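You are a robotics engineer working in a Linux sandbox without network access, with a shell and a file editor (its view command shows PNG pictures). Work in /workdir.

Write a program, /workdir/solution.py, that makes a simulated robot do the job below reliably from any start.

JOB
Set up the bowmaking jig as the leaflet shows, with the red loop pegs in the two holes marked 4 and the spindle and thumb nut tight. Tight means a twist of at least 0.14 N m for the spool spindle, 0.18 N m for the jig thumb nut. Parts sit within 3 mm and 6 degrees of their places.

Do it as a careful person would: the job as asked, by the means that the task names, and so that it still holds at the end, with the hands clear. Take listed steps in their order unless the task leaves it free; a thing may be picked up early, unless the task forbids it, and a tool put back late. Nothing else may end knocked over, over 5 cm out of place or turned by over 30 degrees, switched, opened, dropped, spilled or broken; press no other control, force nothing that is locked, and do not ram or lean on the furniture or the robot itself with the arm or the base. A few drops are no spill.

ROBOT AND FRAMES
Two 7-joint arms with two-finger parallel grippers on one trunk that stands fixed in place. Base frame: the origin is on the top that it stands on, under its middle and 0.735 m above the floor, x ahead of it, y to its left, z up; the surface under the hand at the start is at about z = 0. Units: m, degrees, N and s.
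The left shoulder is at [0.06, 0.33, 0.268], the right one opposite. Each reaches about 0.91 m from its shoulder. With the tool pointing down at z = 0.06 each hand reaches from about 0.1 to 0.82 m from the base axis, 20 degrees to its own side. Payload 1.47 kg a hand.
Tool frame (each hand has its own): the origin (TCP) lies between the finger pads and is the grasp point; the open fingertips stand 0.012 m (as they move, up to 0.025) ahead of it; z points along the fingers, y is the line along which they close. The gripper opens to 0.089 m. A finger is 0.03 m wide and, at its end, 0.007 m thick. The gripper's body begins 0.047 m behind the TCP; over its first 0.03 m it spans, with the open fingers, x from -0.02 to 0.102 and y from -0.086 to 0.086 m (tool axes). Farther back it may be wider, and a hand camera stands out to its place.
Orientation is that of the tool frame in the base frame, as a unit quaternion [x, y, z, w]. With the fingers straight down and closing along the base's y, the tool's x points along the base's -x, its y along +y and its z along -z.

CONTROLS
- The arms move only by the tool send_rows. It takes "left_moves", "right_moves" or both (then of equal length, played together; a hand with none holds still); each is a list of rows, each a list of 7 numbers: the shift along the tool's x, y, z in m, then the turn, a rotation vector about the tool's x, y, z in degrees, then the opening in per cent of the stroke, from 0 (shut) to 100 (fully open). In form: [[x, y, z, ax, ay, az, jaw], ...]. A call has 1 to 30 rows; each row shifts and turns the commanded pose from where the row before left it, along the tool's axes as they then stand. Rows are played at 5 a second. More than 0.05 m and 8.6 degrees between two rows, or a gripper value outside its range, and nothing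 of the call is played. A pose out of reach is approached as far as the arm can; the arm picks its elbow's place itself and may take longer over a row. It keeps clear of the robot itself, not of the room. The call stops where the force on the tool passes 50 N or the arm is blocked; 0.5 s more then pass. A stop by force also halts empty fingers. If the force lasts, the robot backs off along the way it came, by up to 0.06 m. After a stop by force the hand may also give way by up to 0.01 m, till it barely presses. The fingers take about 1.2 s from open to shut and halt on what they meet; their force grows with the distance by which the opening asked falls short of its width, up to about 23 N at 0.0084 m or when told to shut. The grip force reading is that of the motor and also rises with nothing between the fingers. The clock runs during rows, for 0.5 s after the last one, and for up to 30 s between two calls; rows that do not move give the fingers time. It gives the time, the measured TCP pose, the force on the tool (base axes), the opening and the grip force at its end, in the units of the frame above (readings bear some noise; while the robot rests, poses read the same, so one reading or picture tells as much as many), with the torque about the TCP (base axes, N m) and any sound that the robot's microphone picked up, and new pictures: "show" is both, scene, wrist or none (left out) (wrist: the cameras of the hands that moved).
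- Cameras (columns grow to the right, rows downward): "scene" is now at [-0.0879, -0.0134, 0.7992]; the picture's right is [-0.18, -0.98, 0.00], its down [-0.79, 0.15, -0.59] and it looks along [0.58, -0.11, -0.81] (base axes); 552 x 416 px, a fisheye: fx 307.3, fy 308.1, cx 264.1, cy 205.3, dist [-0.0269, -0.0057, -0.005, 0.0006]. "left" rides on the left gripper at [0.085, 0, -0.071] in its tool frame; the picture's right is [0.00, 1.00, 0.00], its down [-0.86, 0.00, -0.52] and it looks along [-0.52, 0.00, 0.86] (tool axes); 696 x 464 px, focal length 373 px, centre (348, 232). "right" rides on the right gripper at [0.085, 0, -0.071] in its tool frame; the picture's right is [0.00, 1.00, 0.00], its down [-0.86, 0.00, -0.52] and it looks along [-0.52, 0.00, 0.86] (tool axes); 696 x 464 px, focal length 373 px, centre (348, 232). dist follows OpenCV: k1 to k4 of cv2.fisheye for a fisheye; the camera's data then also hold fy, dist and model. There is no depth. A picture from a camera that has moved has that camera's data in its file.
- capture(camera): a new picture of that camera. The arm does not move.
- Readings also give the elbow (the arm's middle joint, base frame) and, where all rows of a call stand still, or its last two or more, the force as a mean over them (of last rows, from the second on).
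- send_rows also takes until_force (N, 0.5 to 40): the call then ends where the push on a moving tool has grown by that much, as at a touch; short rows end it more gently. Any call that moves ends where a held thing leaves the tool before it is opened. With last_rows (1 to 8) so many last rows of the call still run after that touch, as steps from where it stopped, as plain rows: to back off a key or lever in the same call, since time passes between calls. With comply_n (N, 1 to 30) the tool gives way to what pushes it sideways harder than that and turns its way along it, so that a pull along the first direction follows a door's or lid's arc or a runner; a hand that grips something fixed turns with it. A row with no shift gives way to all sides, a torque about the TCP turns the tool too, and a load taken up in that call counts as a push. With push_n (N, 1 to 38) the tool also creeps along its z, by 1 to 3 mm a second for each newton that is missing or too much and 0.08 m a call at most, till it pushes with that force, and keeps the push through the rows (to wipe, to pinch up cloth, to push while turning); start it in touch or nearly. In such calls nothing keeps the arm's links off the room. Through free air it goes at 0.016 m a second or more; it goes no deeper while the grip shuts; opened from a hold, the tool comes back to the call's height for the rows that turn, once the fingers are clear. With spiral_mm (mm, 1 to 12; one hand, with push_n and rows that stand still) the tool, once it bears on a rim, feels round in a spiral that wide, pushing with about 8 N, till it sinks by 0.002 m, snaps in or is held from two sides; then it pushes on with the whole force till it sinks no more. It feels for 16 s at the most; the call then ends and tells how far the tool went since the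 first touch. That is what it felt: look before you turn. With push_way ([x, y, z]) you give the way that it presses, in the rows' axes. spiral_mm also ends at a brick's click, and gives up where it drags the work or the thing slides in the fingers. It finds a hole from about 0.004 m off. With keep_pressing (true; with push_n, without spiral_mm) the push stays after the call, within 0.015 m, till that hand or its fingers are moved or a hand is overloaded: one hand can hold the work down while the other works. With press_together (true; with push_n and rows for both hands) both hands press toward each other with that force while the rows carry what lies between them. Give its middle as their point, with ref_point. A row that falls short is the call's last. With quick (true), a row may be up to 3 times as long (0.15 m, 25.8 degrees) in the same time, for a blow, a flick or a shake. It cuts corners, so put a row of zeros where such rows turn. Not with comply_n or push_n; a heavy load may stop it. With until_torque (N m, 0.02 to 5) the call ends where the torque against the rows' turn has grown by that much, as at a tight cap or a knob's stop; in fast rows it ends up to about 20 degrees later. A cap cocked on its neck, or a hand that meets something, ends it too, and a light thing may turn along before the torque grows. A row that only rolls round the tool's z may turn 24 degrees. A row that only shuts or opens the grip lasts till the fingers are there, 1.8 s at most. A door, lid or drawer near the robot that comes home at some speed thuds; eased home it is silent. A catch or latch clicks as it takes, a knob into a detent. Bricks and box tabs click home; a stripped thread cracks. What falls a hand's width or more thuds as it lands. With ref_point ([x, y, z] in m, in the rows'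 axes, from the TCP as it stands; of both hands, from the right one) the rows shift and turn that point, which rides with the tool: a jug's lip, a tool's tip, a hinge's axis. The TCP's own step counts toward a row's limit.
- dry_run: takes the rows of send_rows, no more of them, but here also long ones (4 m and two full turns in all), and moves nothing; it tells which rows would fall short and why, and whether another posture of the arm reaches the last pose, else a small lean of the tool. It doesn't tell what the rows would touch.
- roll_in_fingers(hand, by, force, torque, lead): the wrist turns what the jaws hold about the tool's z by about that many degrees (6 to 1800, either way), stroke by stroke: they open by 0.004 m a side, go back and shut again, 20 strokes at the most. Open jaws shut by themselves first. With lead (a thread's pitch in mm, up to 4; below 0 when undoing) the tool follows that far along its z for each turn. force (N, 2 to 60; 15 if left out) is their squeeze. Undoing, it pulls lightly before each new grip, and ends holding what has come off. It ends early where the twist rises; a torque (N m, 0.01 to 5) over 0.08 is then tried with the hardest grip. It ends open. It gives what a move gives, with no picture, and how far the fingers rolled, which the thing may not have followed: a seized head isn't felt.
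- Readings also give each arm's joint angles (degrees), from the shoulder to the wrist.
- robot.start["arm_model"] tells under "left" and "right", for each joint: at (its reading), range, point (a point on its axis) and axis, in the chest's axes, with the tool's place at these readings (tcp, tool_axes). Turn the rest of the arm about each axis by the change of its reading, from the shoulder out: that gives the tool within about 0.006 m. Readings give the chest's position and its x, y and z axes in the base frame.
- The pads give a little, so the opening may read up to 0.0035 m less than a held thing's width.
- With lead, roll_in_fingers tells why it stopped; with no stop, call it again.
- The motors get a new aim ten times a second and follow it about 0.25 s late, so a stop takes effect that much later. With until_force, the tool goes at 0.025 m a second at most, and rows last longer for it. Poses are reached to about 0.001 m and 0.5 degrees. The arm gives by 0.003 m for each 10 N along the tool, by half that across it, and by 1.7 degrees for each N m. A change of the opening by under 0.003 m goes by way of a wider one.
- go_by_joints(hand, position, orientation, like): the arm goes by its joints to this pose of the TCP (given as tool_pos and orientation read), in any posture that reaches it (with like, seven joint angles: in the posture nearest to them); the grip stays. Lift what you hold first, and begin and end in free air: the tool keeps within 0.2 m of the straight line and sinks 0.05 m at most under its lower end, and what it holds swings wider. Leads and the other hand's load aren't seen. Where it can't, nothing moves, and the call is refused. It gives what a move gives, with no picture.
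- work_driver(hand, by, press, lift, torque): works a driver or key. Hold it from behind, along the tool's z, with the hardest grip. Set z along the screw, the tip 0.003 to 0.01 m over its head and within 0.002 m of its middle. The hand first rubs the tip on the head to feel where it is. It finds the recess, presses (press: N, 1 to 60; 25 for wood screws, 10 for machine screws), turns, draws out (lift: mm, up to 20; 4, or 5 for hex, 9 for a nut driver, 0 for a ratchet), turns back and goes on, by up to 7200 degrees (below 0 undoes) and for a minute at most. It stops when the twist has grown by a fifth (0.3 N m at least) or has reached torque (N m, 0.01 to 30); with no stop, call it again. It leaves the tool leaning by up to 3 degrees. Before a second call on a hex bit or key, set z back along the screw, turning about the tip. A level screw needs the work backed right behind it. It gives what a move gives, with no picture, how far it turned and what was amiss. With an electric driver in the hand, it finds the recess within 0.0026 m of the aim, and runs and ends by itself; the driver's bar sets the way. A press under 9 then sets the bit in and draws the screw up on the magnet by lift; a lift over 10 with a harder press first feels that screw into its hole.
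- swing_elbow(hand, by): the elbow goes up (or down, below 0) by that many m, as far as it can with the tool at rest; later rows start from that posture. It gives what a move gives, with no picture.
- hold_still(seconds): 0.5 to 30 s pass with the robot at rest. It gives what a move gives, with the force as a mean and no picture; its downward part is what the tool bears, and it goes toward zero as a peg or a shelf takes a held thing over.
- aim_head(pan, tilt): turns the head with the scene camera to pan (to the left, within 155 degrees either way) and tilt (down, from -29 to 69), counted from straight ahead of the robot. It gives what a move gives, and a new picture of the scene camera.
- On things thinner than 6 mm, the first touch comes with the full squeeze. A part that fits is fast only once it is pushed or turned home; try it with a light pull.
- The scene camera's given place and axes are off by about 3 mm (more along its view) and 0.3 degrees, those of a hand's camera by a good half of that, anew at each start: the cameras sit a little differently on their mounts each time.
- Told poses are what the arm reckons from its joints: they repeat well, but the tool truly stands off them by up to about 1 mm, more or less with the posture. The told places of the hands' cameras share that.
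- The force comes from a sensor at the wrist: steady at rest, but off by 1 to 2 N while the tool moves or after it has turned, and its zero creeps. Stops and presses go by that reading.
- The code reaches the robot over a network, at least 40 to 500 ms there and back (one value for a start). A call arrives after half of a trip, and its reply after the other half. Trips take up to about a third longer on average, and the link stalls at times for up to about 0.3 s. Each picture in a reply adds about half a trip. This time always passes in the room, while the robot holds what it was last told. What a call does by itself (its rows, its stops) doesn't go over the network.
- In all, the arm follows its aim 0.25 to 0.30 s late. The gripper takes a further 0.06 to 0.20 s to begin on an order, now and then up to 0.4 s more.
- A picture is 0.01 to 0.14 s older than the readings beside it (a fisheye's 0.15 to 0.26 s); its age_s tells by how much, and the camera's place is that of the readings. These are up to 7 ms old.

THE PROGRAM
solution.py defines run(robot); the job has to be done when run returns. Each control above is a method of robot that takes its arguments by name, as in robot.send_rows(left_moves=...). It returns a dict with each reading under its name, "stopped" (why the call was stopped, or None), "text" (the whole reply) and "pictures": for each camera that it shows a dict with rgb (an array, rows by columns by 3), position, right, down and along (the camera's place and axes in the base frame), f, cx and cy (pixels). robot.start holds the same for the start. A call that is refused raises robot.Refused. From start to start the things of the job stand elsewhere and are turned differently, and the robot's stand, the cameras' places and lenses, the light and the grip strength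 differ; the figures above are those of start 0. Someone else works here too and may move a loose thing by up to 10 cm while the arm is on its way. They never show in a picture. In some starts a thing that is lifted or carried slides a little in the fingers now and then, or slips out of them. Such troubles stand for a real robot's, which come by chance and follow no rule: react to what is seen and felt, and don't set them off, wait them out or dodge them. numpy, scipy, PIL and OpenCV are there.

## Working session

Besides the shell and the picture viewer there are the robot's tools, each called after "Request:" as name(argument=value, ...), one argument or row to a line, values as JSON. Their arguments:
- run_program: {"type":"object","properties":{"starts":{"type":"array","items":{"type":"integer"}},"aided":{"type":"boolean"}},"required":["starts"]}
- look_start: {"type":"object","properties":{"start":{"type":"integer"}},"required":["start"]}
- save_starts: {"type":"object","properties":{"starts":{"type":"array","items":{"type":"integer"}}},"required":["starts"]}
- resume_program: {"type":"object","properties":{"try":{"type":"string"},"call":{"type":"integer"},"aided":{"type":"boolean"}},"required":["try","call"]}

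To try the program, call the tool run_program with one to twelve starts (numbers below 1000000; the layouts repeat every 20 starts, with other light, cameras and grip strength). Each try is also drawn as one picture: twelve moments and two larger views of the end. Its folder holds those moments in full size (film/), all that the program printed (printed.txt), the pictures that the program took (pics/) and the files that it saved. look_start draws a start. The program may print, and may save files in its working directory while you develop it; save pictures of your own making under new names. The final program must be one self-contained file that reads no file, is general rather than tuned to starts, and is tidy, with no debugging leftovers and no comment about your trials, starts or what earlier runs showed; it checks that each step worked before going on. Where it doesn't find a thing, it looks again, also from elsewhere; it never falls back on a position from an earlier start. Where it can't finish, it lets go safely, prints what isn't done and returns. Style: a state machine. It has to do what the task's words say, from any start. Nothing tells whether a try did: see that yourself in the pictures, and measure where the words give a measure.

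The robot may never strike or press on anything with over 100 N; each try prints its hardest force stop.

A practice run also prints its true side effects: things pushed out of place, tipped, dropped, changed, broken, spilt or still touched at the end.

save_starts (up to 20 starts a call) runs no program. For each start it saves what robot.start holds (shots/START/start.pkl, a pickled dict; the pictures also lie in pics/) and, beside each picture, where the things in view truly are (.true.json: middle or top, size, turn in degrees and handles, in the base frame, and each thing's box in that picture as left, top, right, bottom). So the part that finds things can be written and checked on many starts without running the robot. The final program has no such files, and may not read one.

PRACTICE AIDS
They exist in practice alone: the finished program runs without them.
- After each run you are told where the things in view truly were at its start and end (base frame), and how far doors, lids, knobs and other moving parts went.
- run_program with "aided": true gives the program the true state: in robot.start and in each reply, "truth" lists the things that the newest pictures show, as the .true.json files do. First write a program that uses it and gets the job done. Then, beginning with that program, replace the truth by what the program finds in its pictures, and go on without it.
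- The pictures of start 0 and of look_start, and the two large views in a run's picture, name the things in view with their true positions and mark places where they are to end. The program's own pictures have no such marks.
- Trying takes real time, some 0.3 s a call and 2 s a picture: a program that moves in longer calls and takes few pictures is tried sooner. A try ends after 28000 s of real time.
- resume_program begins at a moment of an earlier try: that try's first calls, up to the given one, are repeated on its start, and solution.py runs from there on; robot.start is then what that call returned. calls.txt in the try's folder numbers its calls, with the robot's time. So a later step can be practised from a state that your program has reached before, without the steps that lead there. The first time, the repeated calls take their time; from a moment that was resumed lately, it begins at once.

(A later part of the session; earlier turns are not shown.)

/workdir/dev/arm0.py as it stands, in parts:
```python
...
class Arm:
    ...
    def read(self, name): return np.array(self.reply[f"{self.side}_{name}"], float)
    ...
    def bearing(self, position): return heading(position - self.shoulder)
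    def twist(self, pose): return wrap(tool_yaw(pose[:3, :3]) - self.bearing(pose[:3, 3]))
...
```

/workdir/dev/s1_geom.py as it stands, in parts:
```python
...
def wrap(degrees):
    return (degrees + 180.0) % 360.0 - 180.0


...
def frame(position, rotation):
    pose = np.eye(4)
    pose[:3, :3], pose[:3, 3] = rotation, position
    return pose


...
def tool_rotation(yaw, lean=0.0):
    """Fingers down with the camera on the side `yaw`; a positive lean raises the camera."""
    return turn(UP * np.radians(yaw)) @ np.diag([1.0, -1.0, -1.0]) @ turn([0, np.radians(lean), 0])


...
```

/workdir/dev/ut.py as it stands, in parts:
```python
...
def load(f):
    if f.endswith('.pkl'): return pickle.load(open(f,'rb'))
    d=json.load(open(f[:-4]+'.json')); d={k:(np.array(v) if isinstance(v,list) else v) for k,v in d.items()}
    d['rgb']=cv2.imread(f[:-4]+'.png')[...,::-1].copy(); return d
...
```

```bash
cd /workdir/runs; for d in $(ls -d 0*|tail -8); do echo $d; grep -v "grip force" $d/printed.txt | cut -c1-230; grep -m1 "grip force" $d/printed.txt; done
```

```text
009_start10
MOVE off left [0.46 0.25 0.32] 0.0759 None [ 145.9 -103.3  -20.3  118.1  -71.8  156.1 -175.5]
Traceback (most recent call last):
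  File "solution.py", line 147, in run
    a.travel(frame([x,y,0.32],tool_rotation(0,15)),0.3); a.snap(f'survey_{a.side}{k}')
                                                         ~~~~~~^^^^^^^^^^^^^^^^^^^^^^^
  File "solution.py", line 136, in snap
    pickle.dump(dict(p,truth=r.get('truth'),tool=self.pose,width=float(self.read('gripper_width')),side=self.side),open(name+'.pkl','wb'))
                                                 ^^^^^^^^^
  File "solution.py", line 88, in pose
    def pose(self): return frame(self.read("tool_pos"), Rotation.from_quat(self.read("orientation")).as_matrix())
                                 ~~~~~~~~~^^^^^^^^^^^^
  File "solution.py", line 86, in read
    def read(self, name): return np.array(self.reply[f"{self.side}_{name}"], float)
                                          ~~~~~~~~~~^^^^^^^^^^^^^^^^^^^^^^^
KeyError: 'left_tool_pos'
009_start11
Traceback (most recent call last):
  File "solution.py", line 147, in run
    a.travel(frame([x,y,0.32],tool_rotation(0,15)),0.3); a.snap(f'survey_{a.side}{k}')
                                                         ~~~~~~^^^^^^^^^^^^^^^^^^^^^^^
  File "solution.py", line 136, in snap
    pickle.dump(dict(p,truth=r.get('truth'),tool=self.pose,width=float(self.read('gripper_width')),side=self.side),open(name+'.pkl','wb'))
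                                                 ^^^^^^^^^
  File "solution.py", line 88, in pose
    def pose(self): return frame(self.read("tool_pos"), Rotation.from_quat(self.read("orientation")).as_matrix())
                                 ~~~~~~~~~^^^^^^^^^^^^
  File "solution.py", line 86, in read
    def read(self, name): return np.array(self.reply[f"{self.side}_{name}"], float)
                                          ~~~~~~~~~~^^^^^^^^^^^^^^^^^^^^^^^
KeyError: 'left_tool_pos'
009_start13
Traceback (most recent call last):
  File "solution.py", line 147, in run
    a.travel(frame([x,y,0.32],tool_rotation(0,15)),0.3); a.snap(f'survey_{a.side}{k}')
                                                         ~~~~~~^^^^^^^^^^^^^^^^^^^^^^^
  File "solution.py", line 136, in snap
    pickle.dump(dict(p,truth=r.get('truth'),tool=self.pose,width=float(self.read('gripper_width')),side=self.side),open(name+'.pkl','wb'))
                                                 ^^^^^^^^^
  File "solution.py", line 88, in pose
    def pose(self): return frame(self.read("tool_pos"), Rotation.from_quat(self.read("orientation")).as_matrix())
                                 ~~~~~~~~~^^^^^^^^^^^^
  File "solution.py", line 86, in read
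    def read(self, name): return np.array(self.reply[f"{self.side}_{name}"], float)
                                          ~~~~~~~~~~^^^^^^^^^^^^^^^^^^^^^^^
KeyError: 'left_tool_pos'
009_start16
MOVE off left [0.46 0.25 0.32] 0.0887 None [ 141.  -106.   -21.4  119.8  -74.3  155.6 -175.4]
Traceback (most recent call last):
  File "solution.py", line 147, in run
    a.travel(frame([x,y,0.32],tool_rotation(0,15)),0.3); a.snap(f'survey_{a.side}{k}')
                                                         ~~~~~~^^^^^^^^^^^^^^^^^^^^^^^
  File "solution.py", line 136, in snap
    pickle.dump(dict(p,truth=r.get('truth'),tool=self.pose,width=float(self.read('gripper_width')),side=self.side),open(name+'.pkl','wb'))
                                                 ^^^^^^^^^
  File "solution.py", line 88, in pose
    def pose(self): return frame(self.read("tool_pos"), Rotation.from_quat(self.read("orientation")).as_matrix())
                                 ~~~~~~~~~^^^^^^^^^^^^
  File "solution.py", line 86, in read
    def read(self, name): return np.array(self.reply[f"{self.side}_{name}"], float)
                                          ~~~~~~~~~~^^^^^^^^^^^^^^^^^^^^^^^
KeyError: 'left_tool_pos'
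009_start25
Traceback (most recent call last):
  File "solution.py", line 147, in run
    a.travel(frame([x,y,0.32],tool_rotation(0,15)),0.3); a.snap(f'survey_{a.side}{k}')
                                                         ~~~~~~^^^^^^^^^^^^^^^^^^^^^^^
  File "solution.py", line 136, in snap
    pickle.dump(dict(p,truth=r.get('truth'),tool=self.pose,width=float(self.read('gripper_width')),side=self.side),open(name+'.pkl','wb'))
                                                 ^^^^^^^^^
  File "solution.py", line 88, in pose
    def pose(self): return frame(self.read("tool_pos"), Rotation.from_quat(self.read("orientation")).as_matrix())
                                 ~~~~~~~~~^^^^^^^^^^^^
  File "solution.py", line 86, in read
    def read(self, name): return np.array(self.reply[f"{self.side}_{name}"], float)
                                          ~~~~~~~~~~^^^^^^^^^^^^^^^^^^^^^^^
KeyError: 'left_tool_pos'
009_start4
Traceback (most recent call last):
  File "solution.py", line 147, in run
    a.travel(frame([x,y,0.32],tool_rotation(0,15)),0.3); a.snap(f'survey_{a.side}{k}')
                                                         ~~~~~~^^^^^^^^^^^^^^^^^^^^^^^
  File "solution.py", line 136, in snap
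    pickle.dump(dict(p,truth=r.get('truth'),tool=self.pose,width=float(self.read('gripper_width')),side=self.side),open(name+'.pkl','wb'))
                                                 ^^^^^^^^^
  File "solution.py", line 88, in pose
    def pose(self): return frame(self.read("tool_pos"), Rotation.from_quat(self.read("orientation")).as_matrix())
                                 ~~~~~~~~~^^^^^^^^^^^^
  File "solution.py", line 86, in read
    def read(self, name): return np.array(self.reply[f"{self.side}_{name}"], float)
                                          ~~~~~~~~~~^^^^^^^^^^^^^^^^^^^^^^^
KeyError: 'left_tool_pos'
009_start42
Traceback (most recent call last):
  File "solution.py", line 147, in run
    a.travel(frame([x,y,0.32],tool_rotation(0,15)),0.3); a.snap(f'survey_{a.side}{k}')
                                                         ~~~~~~^^^^^^^^^^^^^^^^^^^^^^^
  File "solution.py", line 136, in snap
    pickle.dump(dict(p,truth=r.get('truth'),tool=self.pose,width=float(self.read('gripper_width')),side=self.side),open(name+'.pkl','wb'))
                                                 ^^^^^^^^^
  File "solution.py", line 88, in pose
    def pose(self): return frame(self.read("tool_pos"), Rotation.from_quat(self.read("orientation")).as_matrix())
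                                 ~~~~~~~~~^^^^^^^^^^^^
  File "solution.py", line 86, in read
    def read(self, name): return np.array(self.reply[f"{self.side}_{name}"], float)
                                          ~~~~~~~~~~^^^^^^^^^^^^^^^^^^^^^^^
KeyError: 'left_tool_pos'
009_start6
Traceback (most recent call last):
  File "solution.py", line 147, in run
    a.travel(frame([x,y,0.32],tool_rotation(0,15)),0.3); a.snap(f'survey_{a.side}{k}')
                                                         ~~~~~~^^^^^^^^^^^^^^^^^^^^^^^
  File "solution.py", line 136, in snap
    pickle.dump(dict(p,truth=r.get('truth'),tool=self.pose,width=float(self.read('gripper_width')),side=self.side),open(name+'.pkl','wb'))
                                                 ^^^^^^^^^
  File "solution.py", line 88, in pose
    def pose(self): return frame(self.read("tool_pos"), Rotation.from_quat(self.read("orientation")).as_matrix())
                                 ~~~~~~~~~^^^^^^^^^^^^
  File "solution.py", line 86, in read
    def read(self, name): return np.array(self.reply[f"{self.side}_{name}"], float)
                                          ~~~~~~~~~~^^^^^^^^^^^^^^^^^^^^^^^
KeyError: 'left_tool_pos'
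```

```bash
cd /workdir; ls; ls dev runs; cat dev/s1_geom.py dev/arm0.py dev/d1.py
```

```text
dev
pics
runs
shots
solution.py
start0
dev:
arm0.py
base.py
d1.py
e1.py
e2.py
e3.py
e4.py
e5.py
e6.py
mont.py
s1_geom.py
ut.py

runs:
002_start6
003_start0
004_start0
005_start0
006_start0
007_start0
008_start0
009_start10
009_start11
009_start13
009_start16
009_start25
009_start4
009_start42
009_start6
import re
from dataclasses import dataclass, replace

import cv2
import numpy as np
from scipy import ndimage, optimize
from scipy.spatial.transform import Rotation

# ---------------------------------------------------------------- geometry

UP = np.array([0.0, 0.0, 1.0])


def unit(v):
    return v / np.maximum(np.linalg.norm(v, axis=-1, keepdims=True), 1e-12)


def wrap(degrees):
    return (degrees + 180.0) % 360.0 - 180.0


def heading(v):
    return np.degrees(np.arctan2(v[1], v[0]))


def direction(degrees):
    return np.array([np.cos(np.radians(degrees)), np.sin(np.radians(degrees)), 0.0])


def angle_between(a, b):
    return np.degrees(np.arctan2(np.linalg.norm(np.cross(a, b)), np.dot(a, b)))


def turn(rotation_vector):
    return Rotation.from_rotvec(rotation_vector).as_matrix()


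def swing(a, b):
    """The shortest rotation that takes direction a to direction b."""
    return turn(unit(np.cross(a, b)) * np.radians(angle_between(a, b)))


def frame(position, rotation):
    pose = np.eye(4)
    pose[:3, :3], pose[:3, 3] = rotation, position
    return pose


def shifted(pose, by):
    return frame(pose[:3, 3] + by, pose[:3, :3])


def at_height(pose, z):
    return shifted(pose, UP * (z - pose[2, 3]))


def to_outer(pose, points):
    return points @ pose[:3, :3].T + pose[:3, 3]


def to_inner(pose, points):
    return (points - pose[:3, 3]) @ pose[:3, :3]


def tool_rotation(yaw, lean=0.0):
    """Fingers down with the camera on the side `yaw`; a positive lean raises the camera."""
    return turn(UP * np.radians(yaw)) @ np.diag([1.0, -1.0, -1.0]) @ turn([0, np.radians(lean), 0])


def tool_yaw(rotation):
    return heading(swing(rotation[:, 2], -UP) @ rotation[:, 0])


def between(a, b, share):
    step = Rotation.from_matrix(a[:3, :3].T @ b[:3, :3]).as_rotvec()
    return frame(a[:3, 3] + share * (b[:3, 3] - a[:3, 3]), a[:3, :3] @ turn(share * step))


STROKE = 0.089
class Arm:
    def __init__(self, robot, side):
        self.robot, self.side = robot, side
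        self.reply = robot.start
        self.shoulder = np.array(robot.start["chest position"]) + robot.start["arm_model"][side]["point"][0]
        self.jaw = 100.0
    def read(self, name): return np.array(self.reply[f"{self.side}_{name}"], float)
    @property
    def pose(self): return frame(self.read("tool_pos"), Rotation.from_quat(self.read("orientation")).as_matrix())
    def bearing(self, position): return heading(position - self.shoulder)
    def twist(self, pose): return wrap(tool_yaw(pose[:3, :3]) - self.bearing(pose[:3, 3]))
    def rows(self, path, step=0.045, angle=8.0):
        rows, last = [], self.pose
        for goal in path:
            apart = np.linalg.inv(last) @ goal
            count = int(np.ceil(max(np.linalg.norm(apart[:3, 3]) / step, np.degrees(Rotation.from_matrix(apart[:3, :3]).magnitude()) / angle, 1e-6)))
            poses = [between(last, goal, i / count) for i in range(count + 1)]
            for a, b in zip(poses, poses[1:]):
                row = np.linalg.inv(a) @ b
                rows.append([*map(float, row[:3, 3]), *map(float, Rotation.from_matrix(row[:3, :3]).as_rotvec(degrees=True)), self.jaw])
            last = goal
        return rows
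    def send(self, rows, **options):
        for i in range(0, len(rows), 30):
            self.reply = self.robot.send_rows(**{f"{self.side}_moves": rows[i:i + 30]}, **options)
            if self.reply["stopped"]: return False
        return True
    def move(self, *path, step=0.045, **options):
        ok=self.send(self.rows(path, step) + [[0.0] * 6 + [self.jaw]], **options)
        err=np.linalg.norm(self.pose[:3,3]-path[-1][:3,3])
        if (not ok or err>0.003) and not options: print('MOVE off',self.side,path[-1][:3,3].round(3),round(err,4),self.reply['stopped'],self.read('joint angles'))
        el=self.read('elbow'); self.log.append((self.side,*self.pose[:3,3].round(3),round(self.twist(self.pose)),*el,*self.read('joint angles')))
        return ok
    log=[]
    def route(self, start, goal, height):
        a, b = at_height(start, max(height, start[2, 3])), at_height(goal, max(height, goal[2, 3]))
        ta = self.twist(a)
        count = int(max(abs(self.twist(b) - ta) / 45, np.linalg.norm(b[:3, 3] - a[:3, 3]) / 0.2)) + 1
        path = [a]
        for share in np.arange(1, count + 1) / count:
            position = a[:3, 3] + share * (b[:3, 3] - a[:3, 3])
            yaw = self.bearing(position) + ta + share * (self.twist(b) - ta)
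            fingers = unit(a[:3, 2] + share * (b[:3, 2] - a[:3, 2]))
            path.append(frame(position, swing(-UP, fingers) @ tool_rotation(yaw)))
        return path + [goal]
    def reaches(self, path):
        reply = self.robot.dry_run(**{f"{self.side}_moves": self.rows(path, 2.0, 170.0)})
        if 'fall short' in reply['text']: print('DRY',self.side,path[-1][:3,3].round(3),round(self.twist(path[-1])),reply['text'][:200])
        return "fall short" not in reply["text"]
    def travel(self, goal, height): return self.move(*self.route(self.pose, goal, height))
    def grip(self, width):
        self.jaw = float(np.clip(100 * width / STROKE, 0, 100))
        self.send([[0.0] * 6 + [self.jaw]])
    def snap(self,name,cam=None):
        cam=cam or self.side
        r=self.robot.capture(camera=cam); self.reply=r; p=r['pictures'][cam]
        pickle.dump(dict(p,truth=r.get('truth'),tool=self.pose,width=float(self.read('gripper_width')),side=self.side),open(name+'.pkl','wb'))
        cv2.imwrite(name+'.png',p['rgb'][...,::-1]); return r.get('truth')
import pickle
def run(robot):
    L,R=Arm(robot,'left'),Arm(robot,'right')
    T=robot.start['truth']
    get=lambda n,T:[t for t in T if t['name'].endswith(n)]
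    jig=np.array(get('bowmaking jig',T)[0]['centre'])
    park={L:frame([0.36,0.36,0.30],tool_rotation(0)),R:frame([0.36,-0.48,0.30],tool_rotation(0))}
    for a,y in ((L,0.25),(R,-0.28)):
        for k,x in enumerate((0.46,0.28)):
            a.travel(frame([x,y,0.32],tool_rotation(0,15)),0.3); a.snap(f'survey_{a.side}{k}')
        a.travel(park[a],0.3)
    robot.aim_head(pan=0,tilt=60); T=L.snap('scene','scene')
    rng=np.random.default_rng(int(jig[0]*1e4+abs(get('nut',T)[0]['centre'][1])*1e5))
    def handle(a,name,t,zg,drop):
        c=np.array(t['centre']); top=t['foot_top_z'][1]; kind=name.rstrip('01')
        b=a.bearing(c); yaw=min((0,180,90,-90) if kind in('spool','washer','nut','spindle') else (0,),key=lambda y:abs(wrap(y-180))+(1000 if abs(wrap(y-b))>160 else 0))
        y2=yaw+(70 if wrap(yaw-b)<0 else -70)
        p1=frame([*c[:2],max(top+0.045,0.11)],tool_rotation(y2)); p2=frame([*c[:2],max(top+0.04,0.09)],tool_rotation(yaw)); g=at_height(p2,zg)
        a.grip(0.089)
        if not a.reaches(a.route(a.pose,p1,0.19)+[p2,g]): return False
        a.travel(p1,0.19); a.snap(name+'_a'); a.move(p2); a.snap(name+'_b')
        if t['tilt']>3 or (kind in ('spool','washer','nut','spindle') and (abs(c[0]-jig[0])<0.09 and abs(c[1]-jig[1])<0.26 and yaw%180 or abs(c[1]-jig[1]-0.16)<0.1 and abs(c[0]-jig[0]+0.12)<0.07)): return True
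        a.grip(t['size'][0]+0.02); a.move(g,step=0.02); a.move(g); a.snap(name+'_open'); a.grip(0); a.snap(name+'_grip')
        print(name,'grip force',a.read('grip_force'),a.read('gripper_width'))
        a.move(shifted(g,UP*0.05),step=0.02); a.snap(name+'_held')
        if drop is None:
            if kind in('dowel','peg'):
                o=frame([jig[0]+0.009*(kind=='dowel'),jig[1]+(0.04 if kind=='dowel' else 0.1416),zg+0.028],tool_rotation(180 if abs(wrap(180-a.bearing(jig+[0,0.1,0])))<160 else 0))
                a.travel(o,zg+0.06); a.snap(name+'_over'); a.travel(shifted(g,UP*0.03),zg+0.06); a.move(shifted(g,UP*0.03))
            else:
                a.move(g,step=0.01); a.grip(t['size'][0]+0.02); a.move(p2); return True
        spot=jig+drop if drop is not None else jig+[-0.13,-0.02,0]
        a.travel(frame([*spot[:2],zg+0.05],tool_rotation(a.bearing(spot)+rng.uniform(-120,120),40)),zg+0.07); a.grip(0.089)
        robot.hold_still(seconds=2); a.move(at_height(a.pose,0.3))
        T=a.snap(name+'_fellscene','scene')
        a.travel(frame([spot[0]+0.05,spot[1],0.3],tool_rotation(0,15)),0.3); T=a.snap(name+'_fell')
        ts=get(kind if kind!='peg' else 'loop peg',T)
        if not ts: return True
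        t=max(ts,key=lambda t:t['tilt']); c=np.array(t['centre']); print('fell',name,spot.round(3),t)
        for k,d in enumerate((-50,50)):
            p=frame([*c[:2],0.16],tool_rotation(a.bearing(c)+d,10))
            if a.reaches(a.route(a.pose,p,0.2)): a.travel(p,0.2); a.snap(f'{name}_lie{k}')
        return True
    for a,y in ((L,0.04),(R,-0.03)):
        c=jig+[0,y,0]
        for k,(d,z) in enumerate(((-130,0.15),(0,0.19),(130,0.15))):
            a.travel(frame([*c[:2],z],tool_rotation(a.bearing(c)+d)),0.19 if k==0 else 0.15); a.snap(f'cal_{a.side}{k}')
        if a is L:
            handle(L,'dowel0',get('dowel',T)[1],0.105,None)
            handle(L,'peg0',get('loop peg',T)[0],0.07,np.array([0.10,0.1,0]))
            L.travel(park[L],0.2)
    for n,zg in (('spindle',0.055),('spool',0.045),('washer',0.036),('nut',0.036)):
        T2=R.snap('tmp','scene'); t=(get(n,T2) or get(n,T))[0]
        drop=np.array([rng.uniform(-0.14,0.05),rng.uniform(-0.33,-0.25),0]) if rng.random()<0.5 else None
        if not handle(R,n,t,zg,drop):
            R.travel(park[R],0.2); handle(L,n,t,zg,None); L.travel(park[L],0.2)
    pickle.dump(Arm.log,open('log.pk','wb'))
```

```bash
cd /workdir; cat dev/ut.py dev/mont.py dev/base.py; cat shots/0/pics/*scene*.true.json | head -100
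```

```text
import numpy as np, cv2, pickle, json, glob, os
def load(f):
    if f.endswith('.pkl'): return pickle.load(open(f,'rb'))
    d=json.load(open(f[:-4]+'.json')); d={k:(np.array(v) if isinstance(v,list) else v) for k,v in d.items()}
    d['rgb']=cv2.imread(f[:-4]+'.png')[...,::-1].copy(); return d
def ray(p,u,v):
    d=p['along']+p['right']*(u-p['cx'])/p['f']+p['down']*(v-p['cy'])/p['f']; return d/np.linalg.norm(d)
def onz(p,u,v,z):
    d=ray(p,u,v); return p['position']+d*(z-p['position'][2])/d[2]
def proj(p,X):
    d=np.asarray(X)-p['position']; z=d@p['along']
    return np.stack([p['cx']+p['f']*(d@p['right'])/z,p['cy']+p['f']*(d@p['down'])/z],-1)
def ortho(p,z,x0,x1,y0,y1,res):
    xs=np.arange(x1,x0,-res); ys=np.arange(y1,y0,-res)
    X=np.stack([*np.meshgrid(xs,ys,indexing='ij'),np.full((len(xs),len(ys)),z)],-1)
    uv=proj(p,X).astype(np.float32)
    return cv2.remap(p['rgb'],uv[...,0],uv[...,1],cv2.INTER_CUBIC),xs,ys
def fray(p,u,v):
    x=(u-p['cx'])/p['f']; y=(v-p['cy'])/p['fy']; td=np.hypot(x,y); t=td; k=p['dist']
    for _ in range(10): t=td/(1+k[0]*t**2+k[1]*t**4+k[2]*t**6+k[3]*t**8)
    return p['along']*np.cos(t)+np.sin(t)*(p['right']*x+p['down']*y)/td
def fonz(p,u,v,z):
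    d=fray(p,u,v); return p['position']+d*(z-p['position'][2])/d[2]
def fproj(p,X):
    d=np.asarray(X)-p['position']; x,y,z=d@p['right'],d@p['down'],d@p['along']; r=np.hypot(x,y); t=np.arctan2(r,z); k=p['dist']
    td=t*(1+k[0]*t**2+k[1]*t**4+k[2]*t**6+k[3]*t**8)
    return np.stack([p['cx']+p['f']*td*x/r,p['cy']+p['fy']*td*y/r],-1)
import sys
from PIL import Image, ImageDraw
import os
out,cols=sys.argv[1],int(sys.argv[2]); fs=sys.argv[3:]
sc=float(os.environ.get('SC',1)); crop=os.environ.get('CROP')
ims=[Image.open(f).convert('RGB') for f in fs]
if crop: ims=[i.crop(tuple(map(int,crop.split(',')))) for i in ims]
ims=[i.resize((int(i.width*sc),int(i.height*sc)),Image.LANCZOS) for i in ims]
g=float(os.environ.get('GAM',1))
if g!=1: ims=[i.point(lambda v:255*(v/255)**g) for i in ims]
w=max(i.width for i in ims);h=max(i.height for i in ims)
W=Image.new('RGB',(w*cols,h*((len(ims)+cols-1)//cols)))
for k,(i,f) in enumerate(zip(ims,fs)):
    ImageDraw.Draw(i).text((3,3),'/'.join(f.split('/')[-2:]),fill=(0,255,255))
    W.paste(i,(w*(k%cols),h*(k//cols)))
W.save(out)
import numpy as np, cv2, pickle
from scipy.spatial.transform import Rotation as Rot
DOWN=np.diag([-1.,1,-1])
def rz(a): return Rot.from_euler('z',a,degrees=True).as_matrix()
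def ry(a): return Rot.from_euler('y',a,degrees=True).as_matrix()
def rx(a): return Rot.from_euler('x',a,degrees=True).as_matrix()
class Bot:
    def __init__(s,robot):
        s.r=robot; s.last=robot.start; s.jaw={h:robot.start[h+'_gripper_width']/0.089*100 for h in('left','right')}; s.n=0
        for h in s.jaw: s.jaw[h]=min(100,s.jaw[h])
    def pose(s,h):
        return np.array(s.last[h+'_tool_pos'],float),Rot.from_quat(s.last[h+'_orientation']).as_matrix()
    def rows(s,h,p,R,jaw=None,step=0.045,astep=8.0,n=None,frm=None):
        p0,R0=frm or s.pose(h)
        p=np.array(p,float)
        if R is None: R=R0
        rv=Rot.from_matrix(R0.T@R).as_rotvec()
        n=n or max(1,int(np.ceil(max(np.linalg.norm(p-p0)/step,np.degrees(np.linalg.norm(rv))/astep))))
        jaw=s.jaw[h] if jaw is None else jaw
        out=[];Rc=R0
        for i in range(n):
            out.append([*(Rc.T@(p-p0)/n),*np.degrees(rv/n),jaw]); Rc=Rc@Rot.from_rotvec(rv/n).as_matrix()
        return [[float(v) for v in r] for r in out]
    def send(s,h,rows,**k):
        for i in range(0,len(rows),30):
            s.last=s.r.send_rows(**{h+'_moves':rows[i:i+30]},**k)
            if s.last['stopped']: break
        s.jaw[h]=rows[-1][6]
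        return s.last
    def move(s,h,p,R=None,jaw=None,step=0.045,astep=8.,n=None,**k):
        r=s.send(h,s.rows(h,p,R,jaw,step,astep,n),**k)
        q,Q=s.pose(h)
        if r['stopped'] or np.linalg.norm(q-p)>0.003: print('move',h,np.round(p,4),'err',np.round((q-p)*1000,1),'F',r[h+'_wrist_force'],'stop',(r['stopped'] or '')[:80],'t',r['time'],r[h+'_joint angles'])
        return r
    def grip(s,h,jaw,**k):
        r=s.send(h,[[0,0,0,0,0,0,jaw]],**k); print('grip',h,jaw,r[h+'_gripper_width'],r[h+'_grip_force'],r[h+'_wrist_force'],r['time']); return r
    def snap(s,cam,name):
        r=s.r.capture(camera=cam); p=r['pictures'][cam]
        pickle.dump(dict(p,truth=r.get('truth'),tool=s.pose(cam) if cam!='scene' else None),open(name+'.pkl','wb'))
        cv2.imwrite(name+'.png',p['rgb'][...,::-1]); return p
    def camat(s,h,target,dist,R):
        along=R@np.array([-.518,0,.855]); return np.array(target)-along*dist-R@np.array([.085,0,-.071])
    def show(s,h,tag=''):
        r=s.last; t=r['text']
        extra=[l for l in t.split('\n') if not l.startswith(('left_','right_','chest','head','time','pictures'))]
        print(tag,'t',r['time'],r[h+'_tool_pos'],r[h+'_orientation'],'F',r[h+'_wrist_force'],'T',r[h+'_torque'],'w',r[h+'_gripper_width'],'g',r[h+'_grip_force'],'J7',r[h+'_joint angles'][6],[e[:230] for e in extra if 'allow a turn' not in e])
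    def truth(s,*names):
        r=s.r.capture(camera='scene')
        for t in r['truth']:
            if any(n in t['name'] for n in names): print('   TRUTH',t['name'],t['centre'],t['yaw'],t['tilt'],t['foot_top_z'])
        return r['truth']
{"time_s": 0.0, "things": [{"name": "tall dowel", "centre": [0.481, 0.31, 0.072], "size": [0.01, 0.01, 0.12], "yaw": -90.0, "tilt": 0, "foot_top_z": [0.012, 0.132], "box": [121, 200, 135, 222]}, {"name": "tall dowel", "centre": [0.481, 0.25, 0.072], "size": [0.01, 0.01, 0.12], "yaw": -90.0, "tilt": 0, "foot_top_z": [0.012, 0.132], "box": [139, 197, 152, 220]}, {"name": "loop peg", "centre": [0.311, 0.18, 0.047], "size": [0.016, 0.016, 0.066], "yaw": -90.0, "tilt": 0, "foot_top_z": [0.014, 0.08], "box": [166, 254, 175, 266]}, {"name": "loop peg", "centre": [0.311, 0.12, 0.047], "size": [0.016, 0.016, 0.066], "yaw": -90.0, "tilt": 0, "foot_top_z": [0.014, 0.08], "box": [187, 251, 196, 264]}, {"name": "wide ribbon spool", "centre": [0.293, -0.16, 0.03], "size": [0.056, 0.056, 0.042], "yaw": -1.0, "tilt": 0, "foot_top_z": [0.009, 0.051], "box": [282, 239, 302, 264]}, {"name": "tension washer", "centre": [0.514, -0.234, 0.014], "size": [0.034, 0.032, 0.009], "yaw": -163.0, "tilt": 0, "foot_top_z": [0.009, 0.018], "box": [293, 187, 302, 196]}, {"name": "spool spindle", "centre": [0.516, -0.331, 0.047], "size": [0.032, 0.032, 0.075], "yaw": 6.0, "tilt": 0, "foot_top_z": [0.009, 0.084], "box": [321, 173, 330, 192]}, {"name": "jig thumb nut", "centre": [0.426, -0.345, 0.015], "size": [0.026, 0.025, 0.012], "yaw": 78.0, "tilt": 0, "foot_top_z": [0.009, 0.021], "box": [333, 204, 342, 212]}, {"name": "bowmaking jig", "centre": [0.43, -0.01, 0.027], "size": [0.38, 0.096, 0.036], "yaw": -90.0, "tilt": 0, "foot_top_z": [0.009, 0.045], "box": [171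, 197, 298, 245]}, {"name": "jig project board", "centre": [0.498, -0.01, 0.015], "size": [0.88, 0.575, 0.03], "yaw": -90.0, "tilt": 0, "foot_top_z": [0.0, 0.03], "box": [95, 137, 388, 312]}, {"name": "leaflet", "centre": [0.684, -0.01, 0.142], "size": [0.42, 0.193, 0.265], "yaw": -90.0, "tilt": 0, "foot_top_z": [0.009, 0.274], "box": [147, 88, 289, 194]}]}
```

View /workdir/start0/pics/000_scene.png

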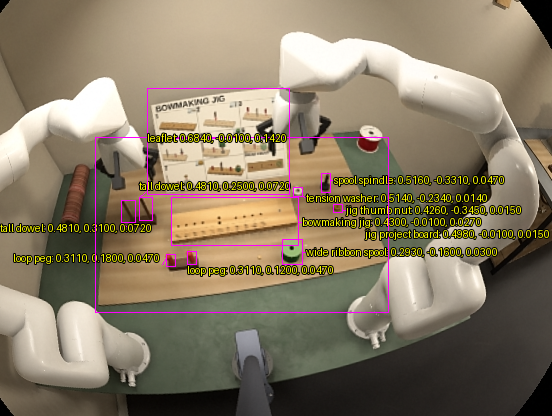

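```bash
cd /workdir; python3 - <<'E'
import pickle,json,numpy as np
for s in range(20):
    d=pickle.load(open(f'shots/{s}/start.pkl','rb'))
    print(s,d['left_tool_pos'],d['left_joint angles'],d['right_tool_pos'],d['right_joint angles'],d['chest position'])
print(json.dumps(d['arm_model'])[:3000])
E
```

```text
0 [0.4499, 0.2264, 0.2555] [79.6, -26.8, -55.8, 125.8, -23.2, 71.5, -145.5] [0.4278, -0.1758, 0.3021] [82.1, -25.8, -49.0, 120.1, -19.6, 78.3, -139.8] [-0.0003, -0.0001, 0.2678]
1 [0.4351, 0.1572, 0.2884] [39.7, -13.0, -13.6, 120.2, -3.1, 72.6, -152.5] [0.3501, -0.1755, 0.3582] [62.7, -32.5, -24.6, 122.0, -12.9, 88.1, -138.0] [-0.0, -0.0, 0.268]
2 [0.3904, 0.0336, 0.2823] [31.3, -6.8, 10.0, 115.3, 1.2, 71.3, -139.1] [0.5198, -0.3253, 0.2647] [-83.9, 38.5, 103.5, 111.9, -37.8, 80.9, -149.9] [-0.0, 0.0001, 0.2681]
3 [0.3977, 0.2374, 0.2951] [80.9, -43.4, -47.8, 128.2, -30.8, 84.9, -134.9] [0.3849, -0.0702, 0.2985] [41.1, -12.3, -2.3, 118.4, -0.3, 73.8, -140.9] [-0.0001, 0.0002, 0.2679]
4 [0.3798, 0.0971, 0.3181] [37.8, -16.3, -1.5, 118.9, -0.4, 77.4, -143.5] [0.385, -0.2563, 0.3215] [73.3, -43.2, -41.9, 126.6, -27.2, 88.5, -139.1] [0.0001, -0.0001, 0.2681]
5 [0.4067, 0.2208, 0.3319] [36.8, -23.4, -15.5, 121.8, -6.2, 80.9, -156.5] [0.4385, -0.1469, 0.2917] [83.4, -18.8, -50.3, 118.0, -14.9, 74.8, -141.5] [0.0001, -0.0001, 0.2682]
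6 [0.437, 0.1522, 0.2897] [40.0, -12.4, -13.4, 119.6, -2.9, 72.4, -152.3] [0.4496, -0.2087, 0.268] [95.7, -37.1, -62.8, 122.1, -33.2, 79.1, -134.5] [-0.0, 0.0002, 0.2681]
7 [0.4416, 0.1384, 0.2708] [40.2, -9.8, -12.6, 120.1, -2.3, 69.5, -151.5] [0.441, -0.1405, 0.2627] [64.8, -12.0, -35.5, 121.5, -7.4, 68.4, -147.3] [-0.0001, 0.0001, 0.268]
8 [0.3801, 0.2645, 0.3441] [33.5, -31.0, -16.2, 125.2, -8.2, 84.8, -159.7] [0.4395, -0.1451, 0.2666] [83.4, -17.6, -51.5, 121.3, -14.6, 70.5, -141.8] [0.0, 0.0001, 0.268]
9 [0.3664, 0.1387, 0.3638] [61.0, -24.5, -22.2, 116.4, -9.1, 86.6, -138.9] [0.3688, -0.1319, 0.3246] [62.2, -24.2, -23.8, 122.4, -9.7, 80.1, -138.0] [0.0001, 0.0, 0.268]
10 [0.3611, 0.3356, 0.3462] [77.3, -60.5, -41.8, 124.8, -36.9, 104.7, -137.1] [0.3871, -0.0603, 0.2812] [35.8, -10.4, 3.5, 119.3, 0.7, 71.2, -141.0] [-0.0, 0.0001, 0.2678]
11 [0.4317, 0.1669, 0.2744] [39.3, -14.3, -14.1, 123.7, -3.7, 70.1, -153.3] [0.3684, -0.1328, 0.3239] [62.2, -24.5, -23.9, 122.7, -9.8, 80.0, -138.0] [0.0001, 0.0001, 0.2679]
12 [0.388, 0.2527, 0.3319] [34.7, -29.1, -16.4, 125.9, -7.9, 82.3, -158.6] [0.37, -0.1262, 0.3404] [60.9, -22.8, -22.1, 119.0, -8.4, 82.3, -138.5] [-0.0, 0.0001, 0.2681]
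13 [0.4287, 0.1744, 0.2823] [39.2, -15.6, -14.5, 123.5, -4.1, 71.6, -153.6] [0.3717, -0.1227, 0.3496] [60.3, -21.9, -21.4, 117.0, -7.8, 83.6, -138.7] [0.0001, -0.0002, 0.2681]
14 [0.4117, 0.2114, 0.2935] [37.9, -21.9, -16.3, 126.8, -6.3, 74.4, -155.6] [0.4301, -0.1715, 0.2931] [82.4, -24.9, -49.6, 120.9, -19.2, 76.5, -139.9] [0.0, -0.0001, 0.268]
15 [0.3781, 0.1016, 0.3547] [49.2, -17.0, -11.3, 113.2, -3.3, 83.6, -141.2] [0.4181, -0.1987, 0.2604] [80.2, -30.8, -50.3, 128.8, -24.3, 73.5, -138.2] [-0.0001, 0.0, 0.268]
16 [0.3817, 0.3733, 0.3181] [65.5, -54.3, -45.8, 127.2, -35.8, 95.6, -149.5] [0.499, -0.0238, 0.2747] [13.9, 12.4, 23.6, 95.1, -5.0, 73.8, -141.5] [-0.0, -0.0001, 0.2679]
17 [0.4237, 0.186, 0.3097] [39.0, -17.8, -15.0, 120.9, -4.6, 76.3, -154.2] [0.4025, -0.2284, 0.3325] [76.9, -36.8, -43.7, 121.5, -24.4, 87.2, -139.2] [0.0001, 0.0, 0.268]
18 [0.4086, 0.2176, 0.3094] [83.0, -38.5, -48.3, 123.8, -27.9, 84.5, -135.5] [0.3837, -0.0784, 0.3126] [42.7, -13.5, -4.3, 117.1, -1.0, 76.3, -141.2] [-0.0, -0.0001, 0.2679]
19 [0.3737, 0.1197, 0.3609] [60.6, -21.0, -21.4, 114.4, -7.4, 85.2, -138.6] [0.4021, -0.2291, 0.3227] [76.8, -37.3, -44.1, 123.2, -25.1, 85.9, -138.9] [-0.0, -0.0, 0.2679]
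{"left": {"at": [60.55, -20.96, -21.4, 114.37, -7.42, 85.25, -138.63], "range": [[-175.0, 175.0], [-116.0, 118.0], [-175.0, 175.0], [-3.0, 181.0], [-175.0, 175.0], [-95.0, 178.0], [-175.0, 175.0]], "point": [[0.06, 0.33, 0.0], [0.06, 0.33, 0.0], [0.0085, 0.4213, 0.2736], [0.0476, 0.391, 0.2911], [0.3164, 0.1702, 0.3397], [0.3164, 0.1702, 0.3397], [0.3736, 0.1201, 0.2427]], "axis": [[0.0, 0.0, -1.0], [0.8708, 0.4916, 0.0], [0.1759, -0.3116, -0.9338], [0.6432, 0.7545, -0.1306], [-0.7514, 0.6548, 0.0819], [0.6568, 0.754, -0.0018], [0.0005, 0.002, 1.0]], "slides": [false, false, false, false, false, false, false], "tcp": [0.3735, 0.1198, 0.0929], "tool_axes": [[-1.0, -0.0054, 0.0005], [-0.0054, 1.0, -0.002], [-0.0005, -0.002, -1.0]]}, "right": {"at": [76.82, -37.29, -44.09, 123.21, -25.06, 85.9, -138.87], "range": [[-175.0, 175.0], [-116.0, 118.0], [-175.0, 175.0], [-3.0, 181.0], [-175.0, 175.0], [-95.0, 178.0], [-175.0, 175.0]], "point": [[0.06, -0.33, 0.0], [0.06, -0.33, 0.0], [0.0195, -0.5028, 0.2331], [0.0619, -0.482, 0.256], [0.3447, -0.2787, 0.3015], [0.3447, -0.2787, 0.3015], [0.402, -0.2288, 0.2045]], "axis": [[0.0, 0.0, 1.0], [-0.9737, 0.228, 0.0], [-0.1381, -0.5899, 0.7956], [-0.5731, 0.7028, 0.4216], [0.7515, 0.6558, -0.0717], [-0.6576, 0.7534, -0.0009], [0.0005, -0.0008, -1.0]], "slides": [false, false, false, false, false, false, false], "tcp": [0.402, -0.2289, 0.0547], "tool_axes": [[-1.0, 0.0003, -0.0005], [0.0003, 1.0, -0.0008], [0.0005, -0.0008, -1.0]]}}
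```

```bash
cd /workdir; python3 - <<'E'
s=open('dev/arm0.py').read()
s=s.replace("r=self.robot.capture(camera=cam); self.reply=r; p=","r=self.robot.capture(camera=cam); p=")
s=s.replace("""        ta = self.twist(a)
""","""        ta = self.twist(a)
        wrist = self.read("joint angles")[6] * self.sign
        ta = wrist + wrap(ta - wrist)
""")
s=s.replace("        self.jaw = 100.0\n","        self.jaw = 100.0\n        self.sign = 1 if side == 'left' else -1\n")
s=s.replace("    def travel(","""    def unwind(self, goal):
        like=[float(-self.sign*self.bearing(goal[:3,3])),-15,0,120,0,80,float(self.sign*self.twist(goal))]
        t0=self.robot.hold_still(seconds=0.5)['time']
        try:
            self.reply=self.robot.go_by_joints(hand=self.side,position=goal[:3,3].tolist(),orientation=Rotation.from_matrix(goal[:3,:3]).as_quat().tolist(),like=like)
            print('unwind',self.side,round(self.reply['time']-t0,1),self.reply['stopped'],self.read('joint angles'),self.read('elbow'))
        except self.robot.Refused as e:
            print('REFUSED',e); self.travel(goal,0.3)
    def travel(""")
open('dev/arm0.py','w').write(s)
s=open('dev/d1.py').read()
s=s.replace("""        for k,x in enumerate((0.46,0.28)):
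            a.travel(""","""        a.unwind(frame([0.42,y,0.34],tool_rotation(0,0)))
        for k,x in enumerate((0.46,0.28)):
            a.travel(""")
s=s.replace("    for a,y in ((L,0.25),(R,-0.28)):","    for a,y in ((R,-0.28),(L,0.25)):")
open('dev/d1.py','w').write(s)
E
cat dev/s1_geom.py dev/arm0.py dev/d1.py > solution.py; python3 -c "import solution"
```

```text
(no output)
```

Request:
run_program(
  starts=[10],
  aided=true,
)

```text
start 10: the program ran to its end; ended at 237 s after 158 calls; force stops 0; side effects: none; picture: runs/010_start10/film.png
truly, at the start (base frame, m): tall dowel middle [0.431, 0.36, 0.072], turned -90.0 degrees; tall dowel middle [0.431, 0.3, 0.072], turned -90.0 degrees; loop peg middle [0.261, 0.23, 0.047], turned -90.0 degrees; loop peg middle [0.261, 0.17, 0.047], turned -90.0 degrees; wide ribbon spool middle [0.481, -0.081, 0.03], turned 152.0 degrees; tension washer middle [0.314, -0.333, 0.014], turned -85.0 degrees; spool spindle middle [0.504, 0.003, 0.047], turned 23.0 degrees; jig thumb nut middle [0.219, 0.145, 0.015], turned -88.0 degrees; bowmaking jig middle [0.381, 0.04, 0.027], turned -90.0 degrees; jig project board middle [0.448, 0.04, 0.015], turned -90.0 degrees; leaflet middle [0.634, 0.04, 0.142], turned -90.0 degrees
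truly, at the end (base frame, m): tall dowel middle [0.431, 0.36, 0.072], turned -90.0 degrees; tall dowel middle [0.241, 0.039, 0.014], turned -152.0 degrees; loop peg middle [0.481, 0.141, 0.017], turned -32.0 degrees; loop peg middle [0.261, 0.17, 0.047], turned -90.0 degrees; wide ribbon spool middle [0.481, -0.081, 0.03], turned 152.0 degrees; tension washer middle [0.267, -0.271, 0.014], turned -122.0 degrees; spool spindle middle [0.505, 0.003, 0.047], turned 24.0 degrees; jig thumb nut middle [0.219, 0.145, 0.015], turned -88.0 degrees; bowmaking jig middle [0.381, 0.04, 0.027], turned -90.0 degrees; jig project board middle [0.448, 0.04, 0.015], turned -90.0 degrees; leaflet middle [0.634, 0.04, 0.142], turned -90.0 degrees; thin jute mesh roll middle [0.588, 0.62, 0.031], turned 0.0 degrees
unwind right 3.8 None [  5.6 -22.3   1.8 120.5   0.9  81.8   6.8] [-0.003  -0.3338  0.5589]
unwind left 3.8 None [ 12.1 -21.2   0.3 119.6   0.2  81.7  12.3] [0.0039 0.342  0.56  ]
dowel0 grip force 28.3 0.01
fell dowel0 [0.251 0.02  0.027] {'name': 'tall dowel', 'centre': [0.241, 0.039, 0.014], 'size': [0.01, 0.01, 0.12], 'yaw': -152.0, 'tilt': 90, 'foot_top_z': [0.007, 0.021]}
peg0 grip force 28.5 0.016
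fell peg0 [0.481 0.14  0.027] {'name': 'loop peg', 'centre': [0.481, 0.141, 0.017], 'size': [0.016, 0.016, 0.066], 'yaw': -32.0, 'tilt': 90, 'foot_top_z': [0.007, 0.027]}
spindle grip force 28.1 0.012
spool grip force 27.4 0.0568
washer grip force 27.7 0.0328
MOVE off right [ 0.252 -0.284  0.086] 0.0232 None [  14.4 -115.6  -94.8  181.   -68.9   92.4  -46.2]
fell washer [ 0.252 -0.284  0.027] {'name': 'tension washer', 'centre': [0.267, -0.271, 0.014], 'size': [0.034, 0.032, 0.009], 'yaw': -122.0, 'tilt': 0, 'foot_top_z': [0.009, 0.018]}
```

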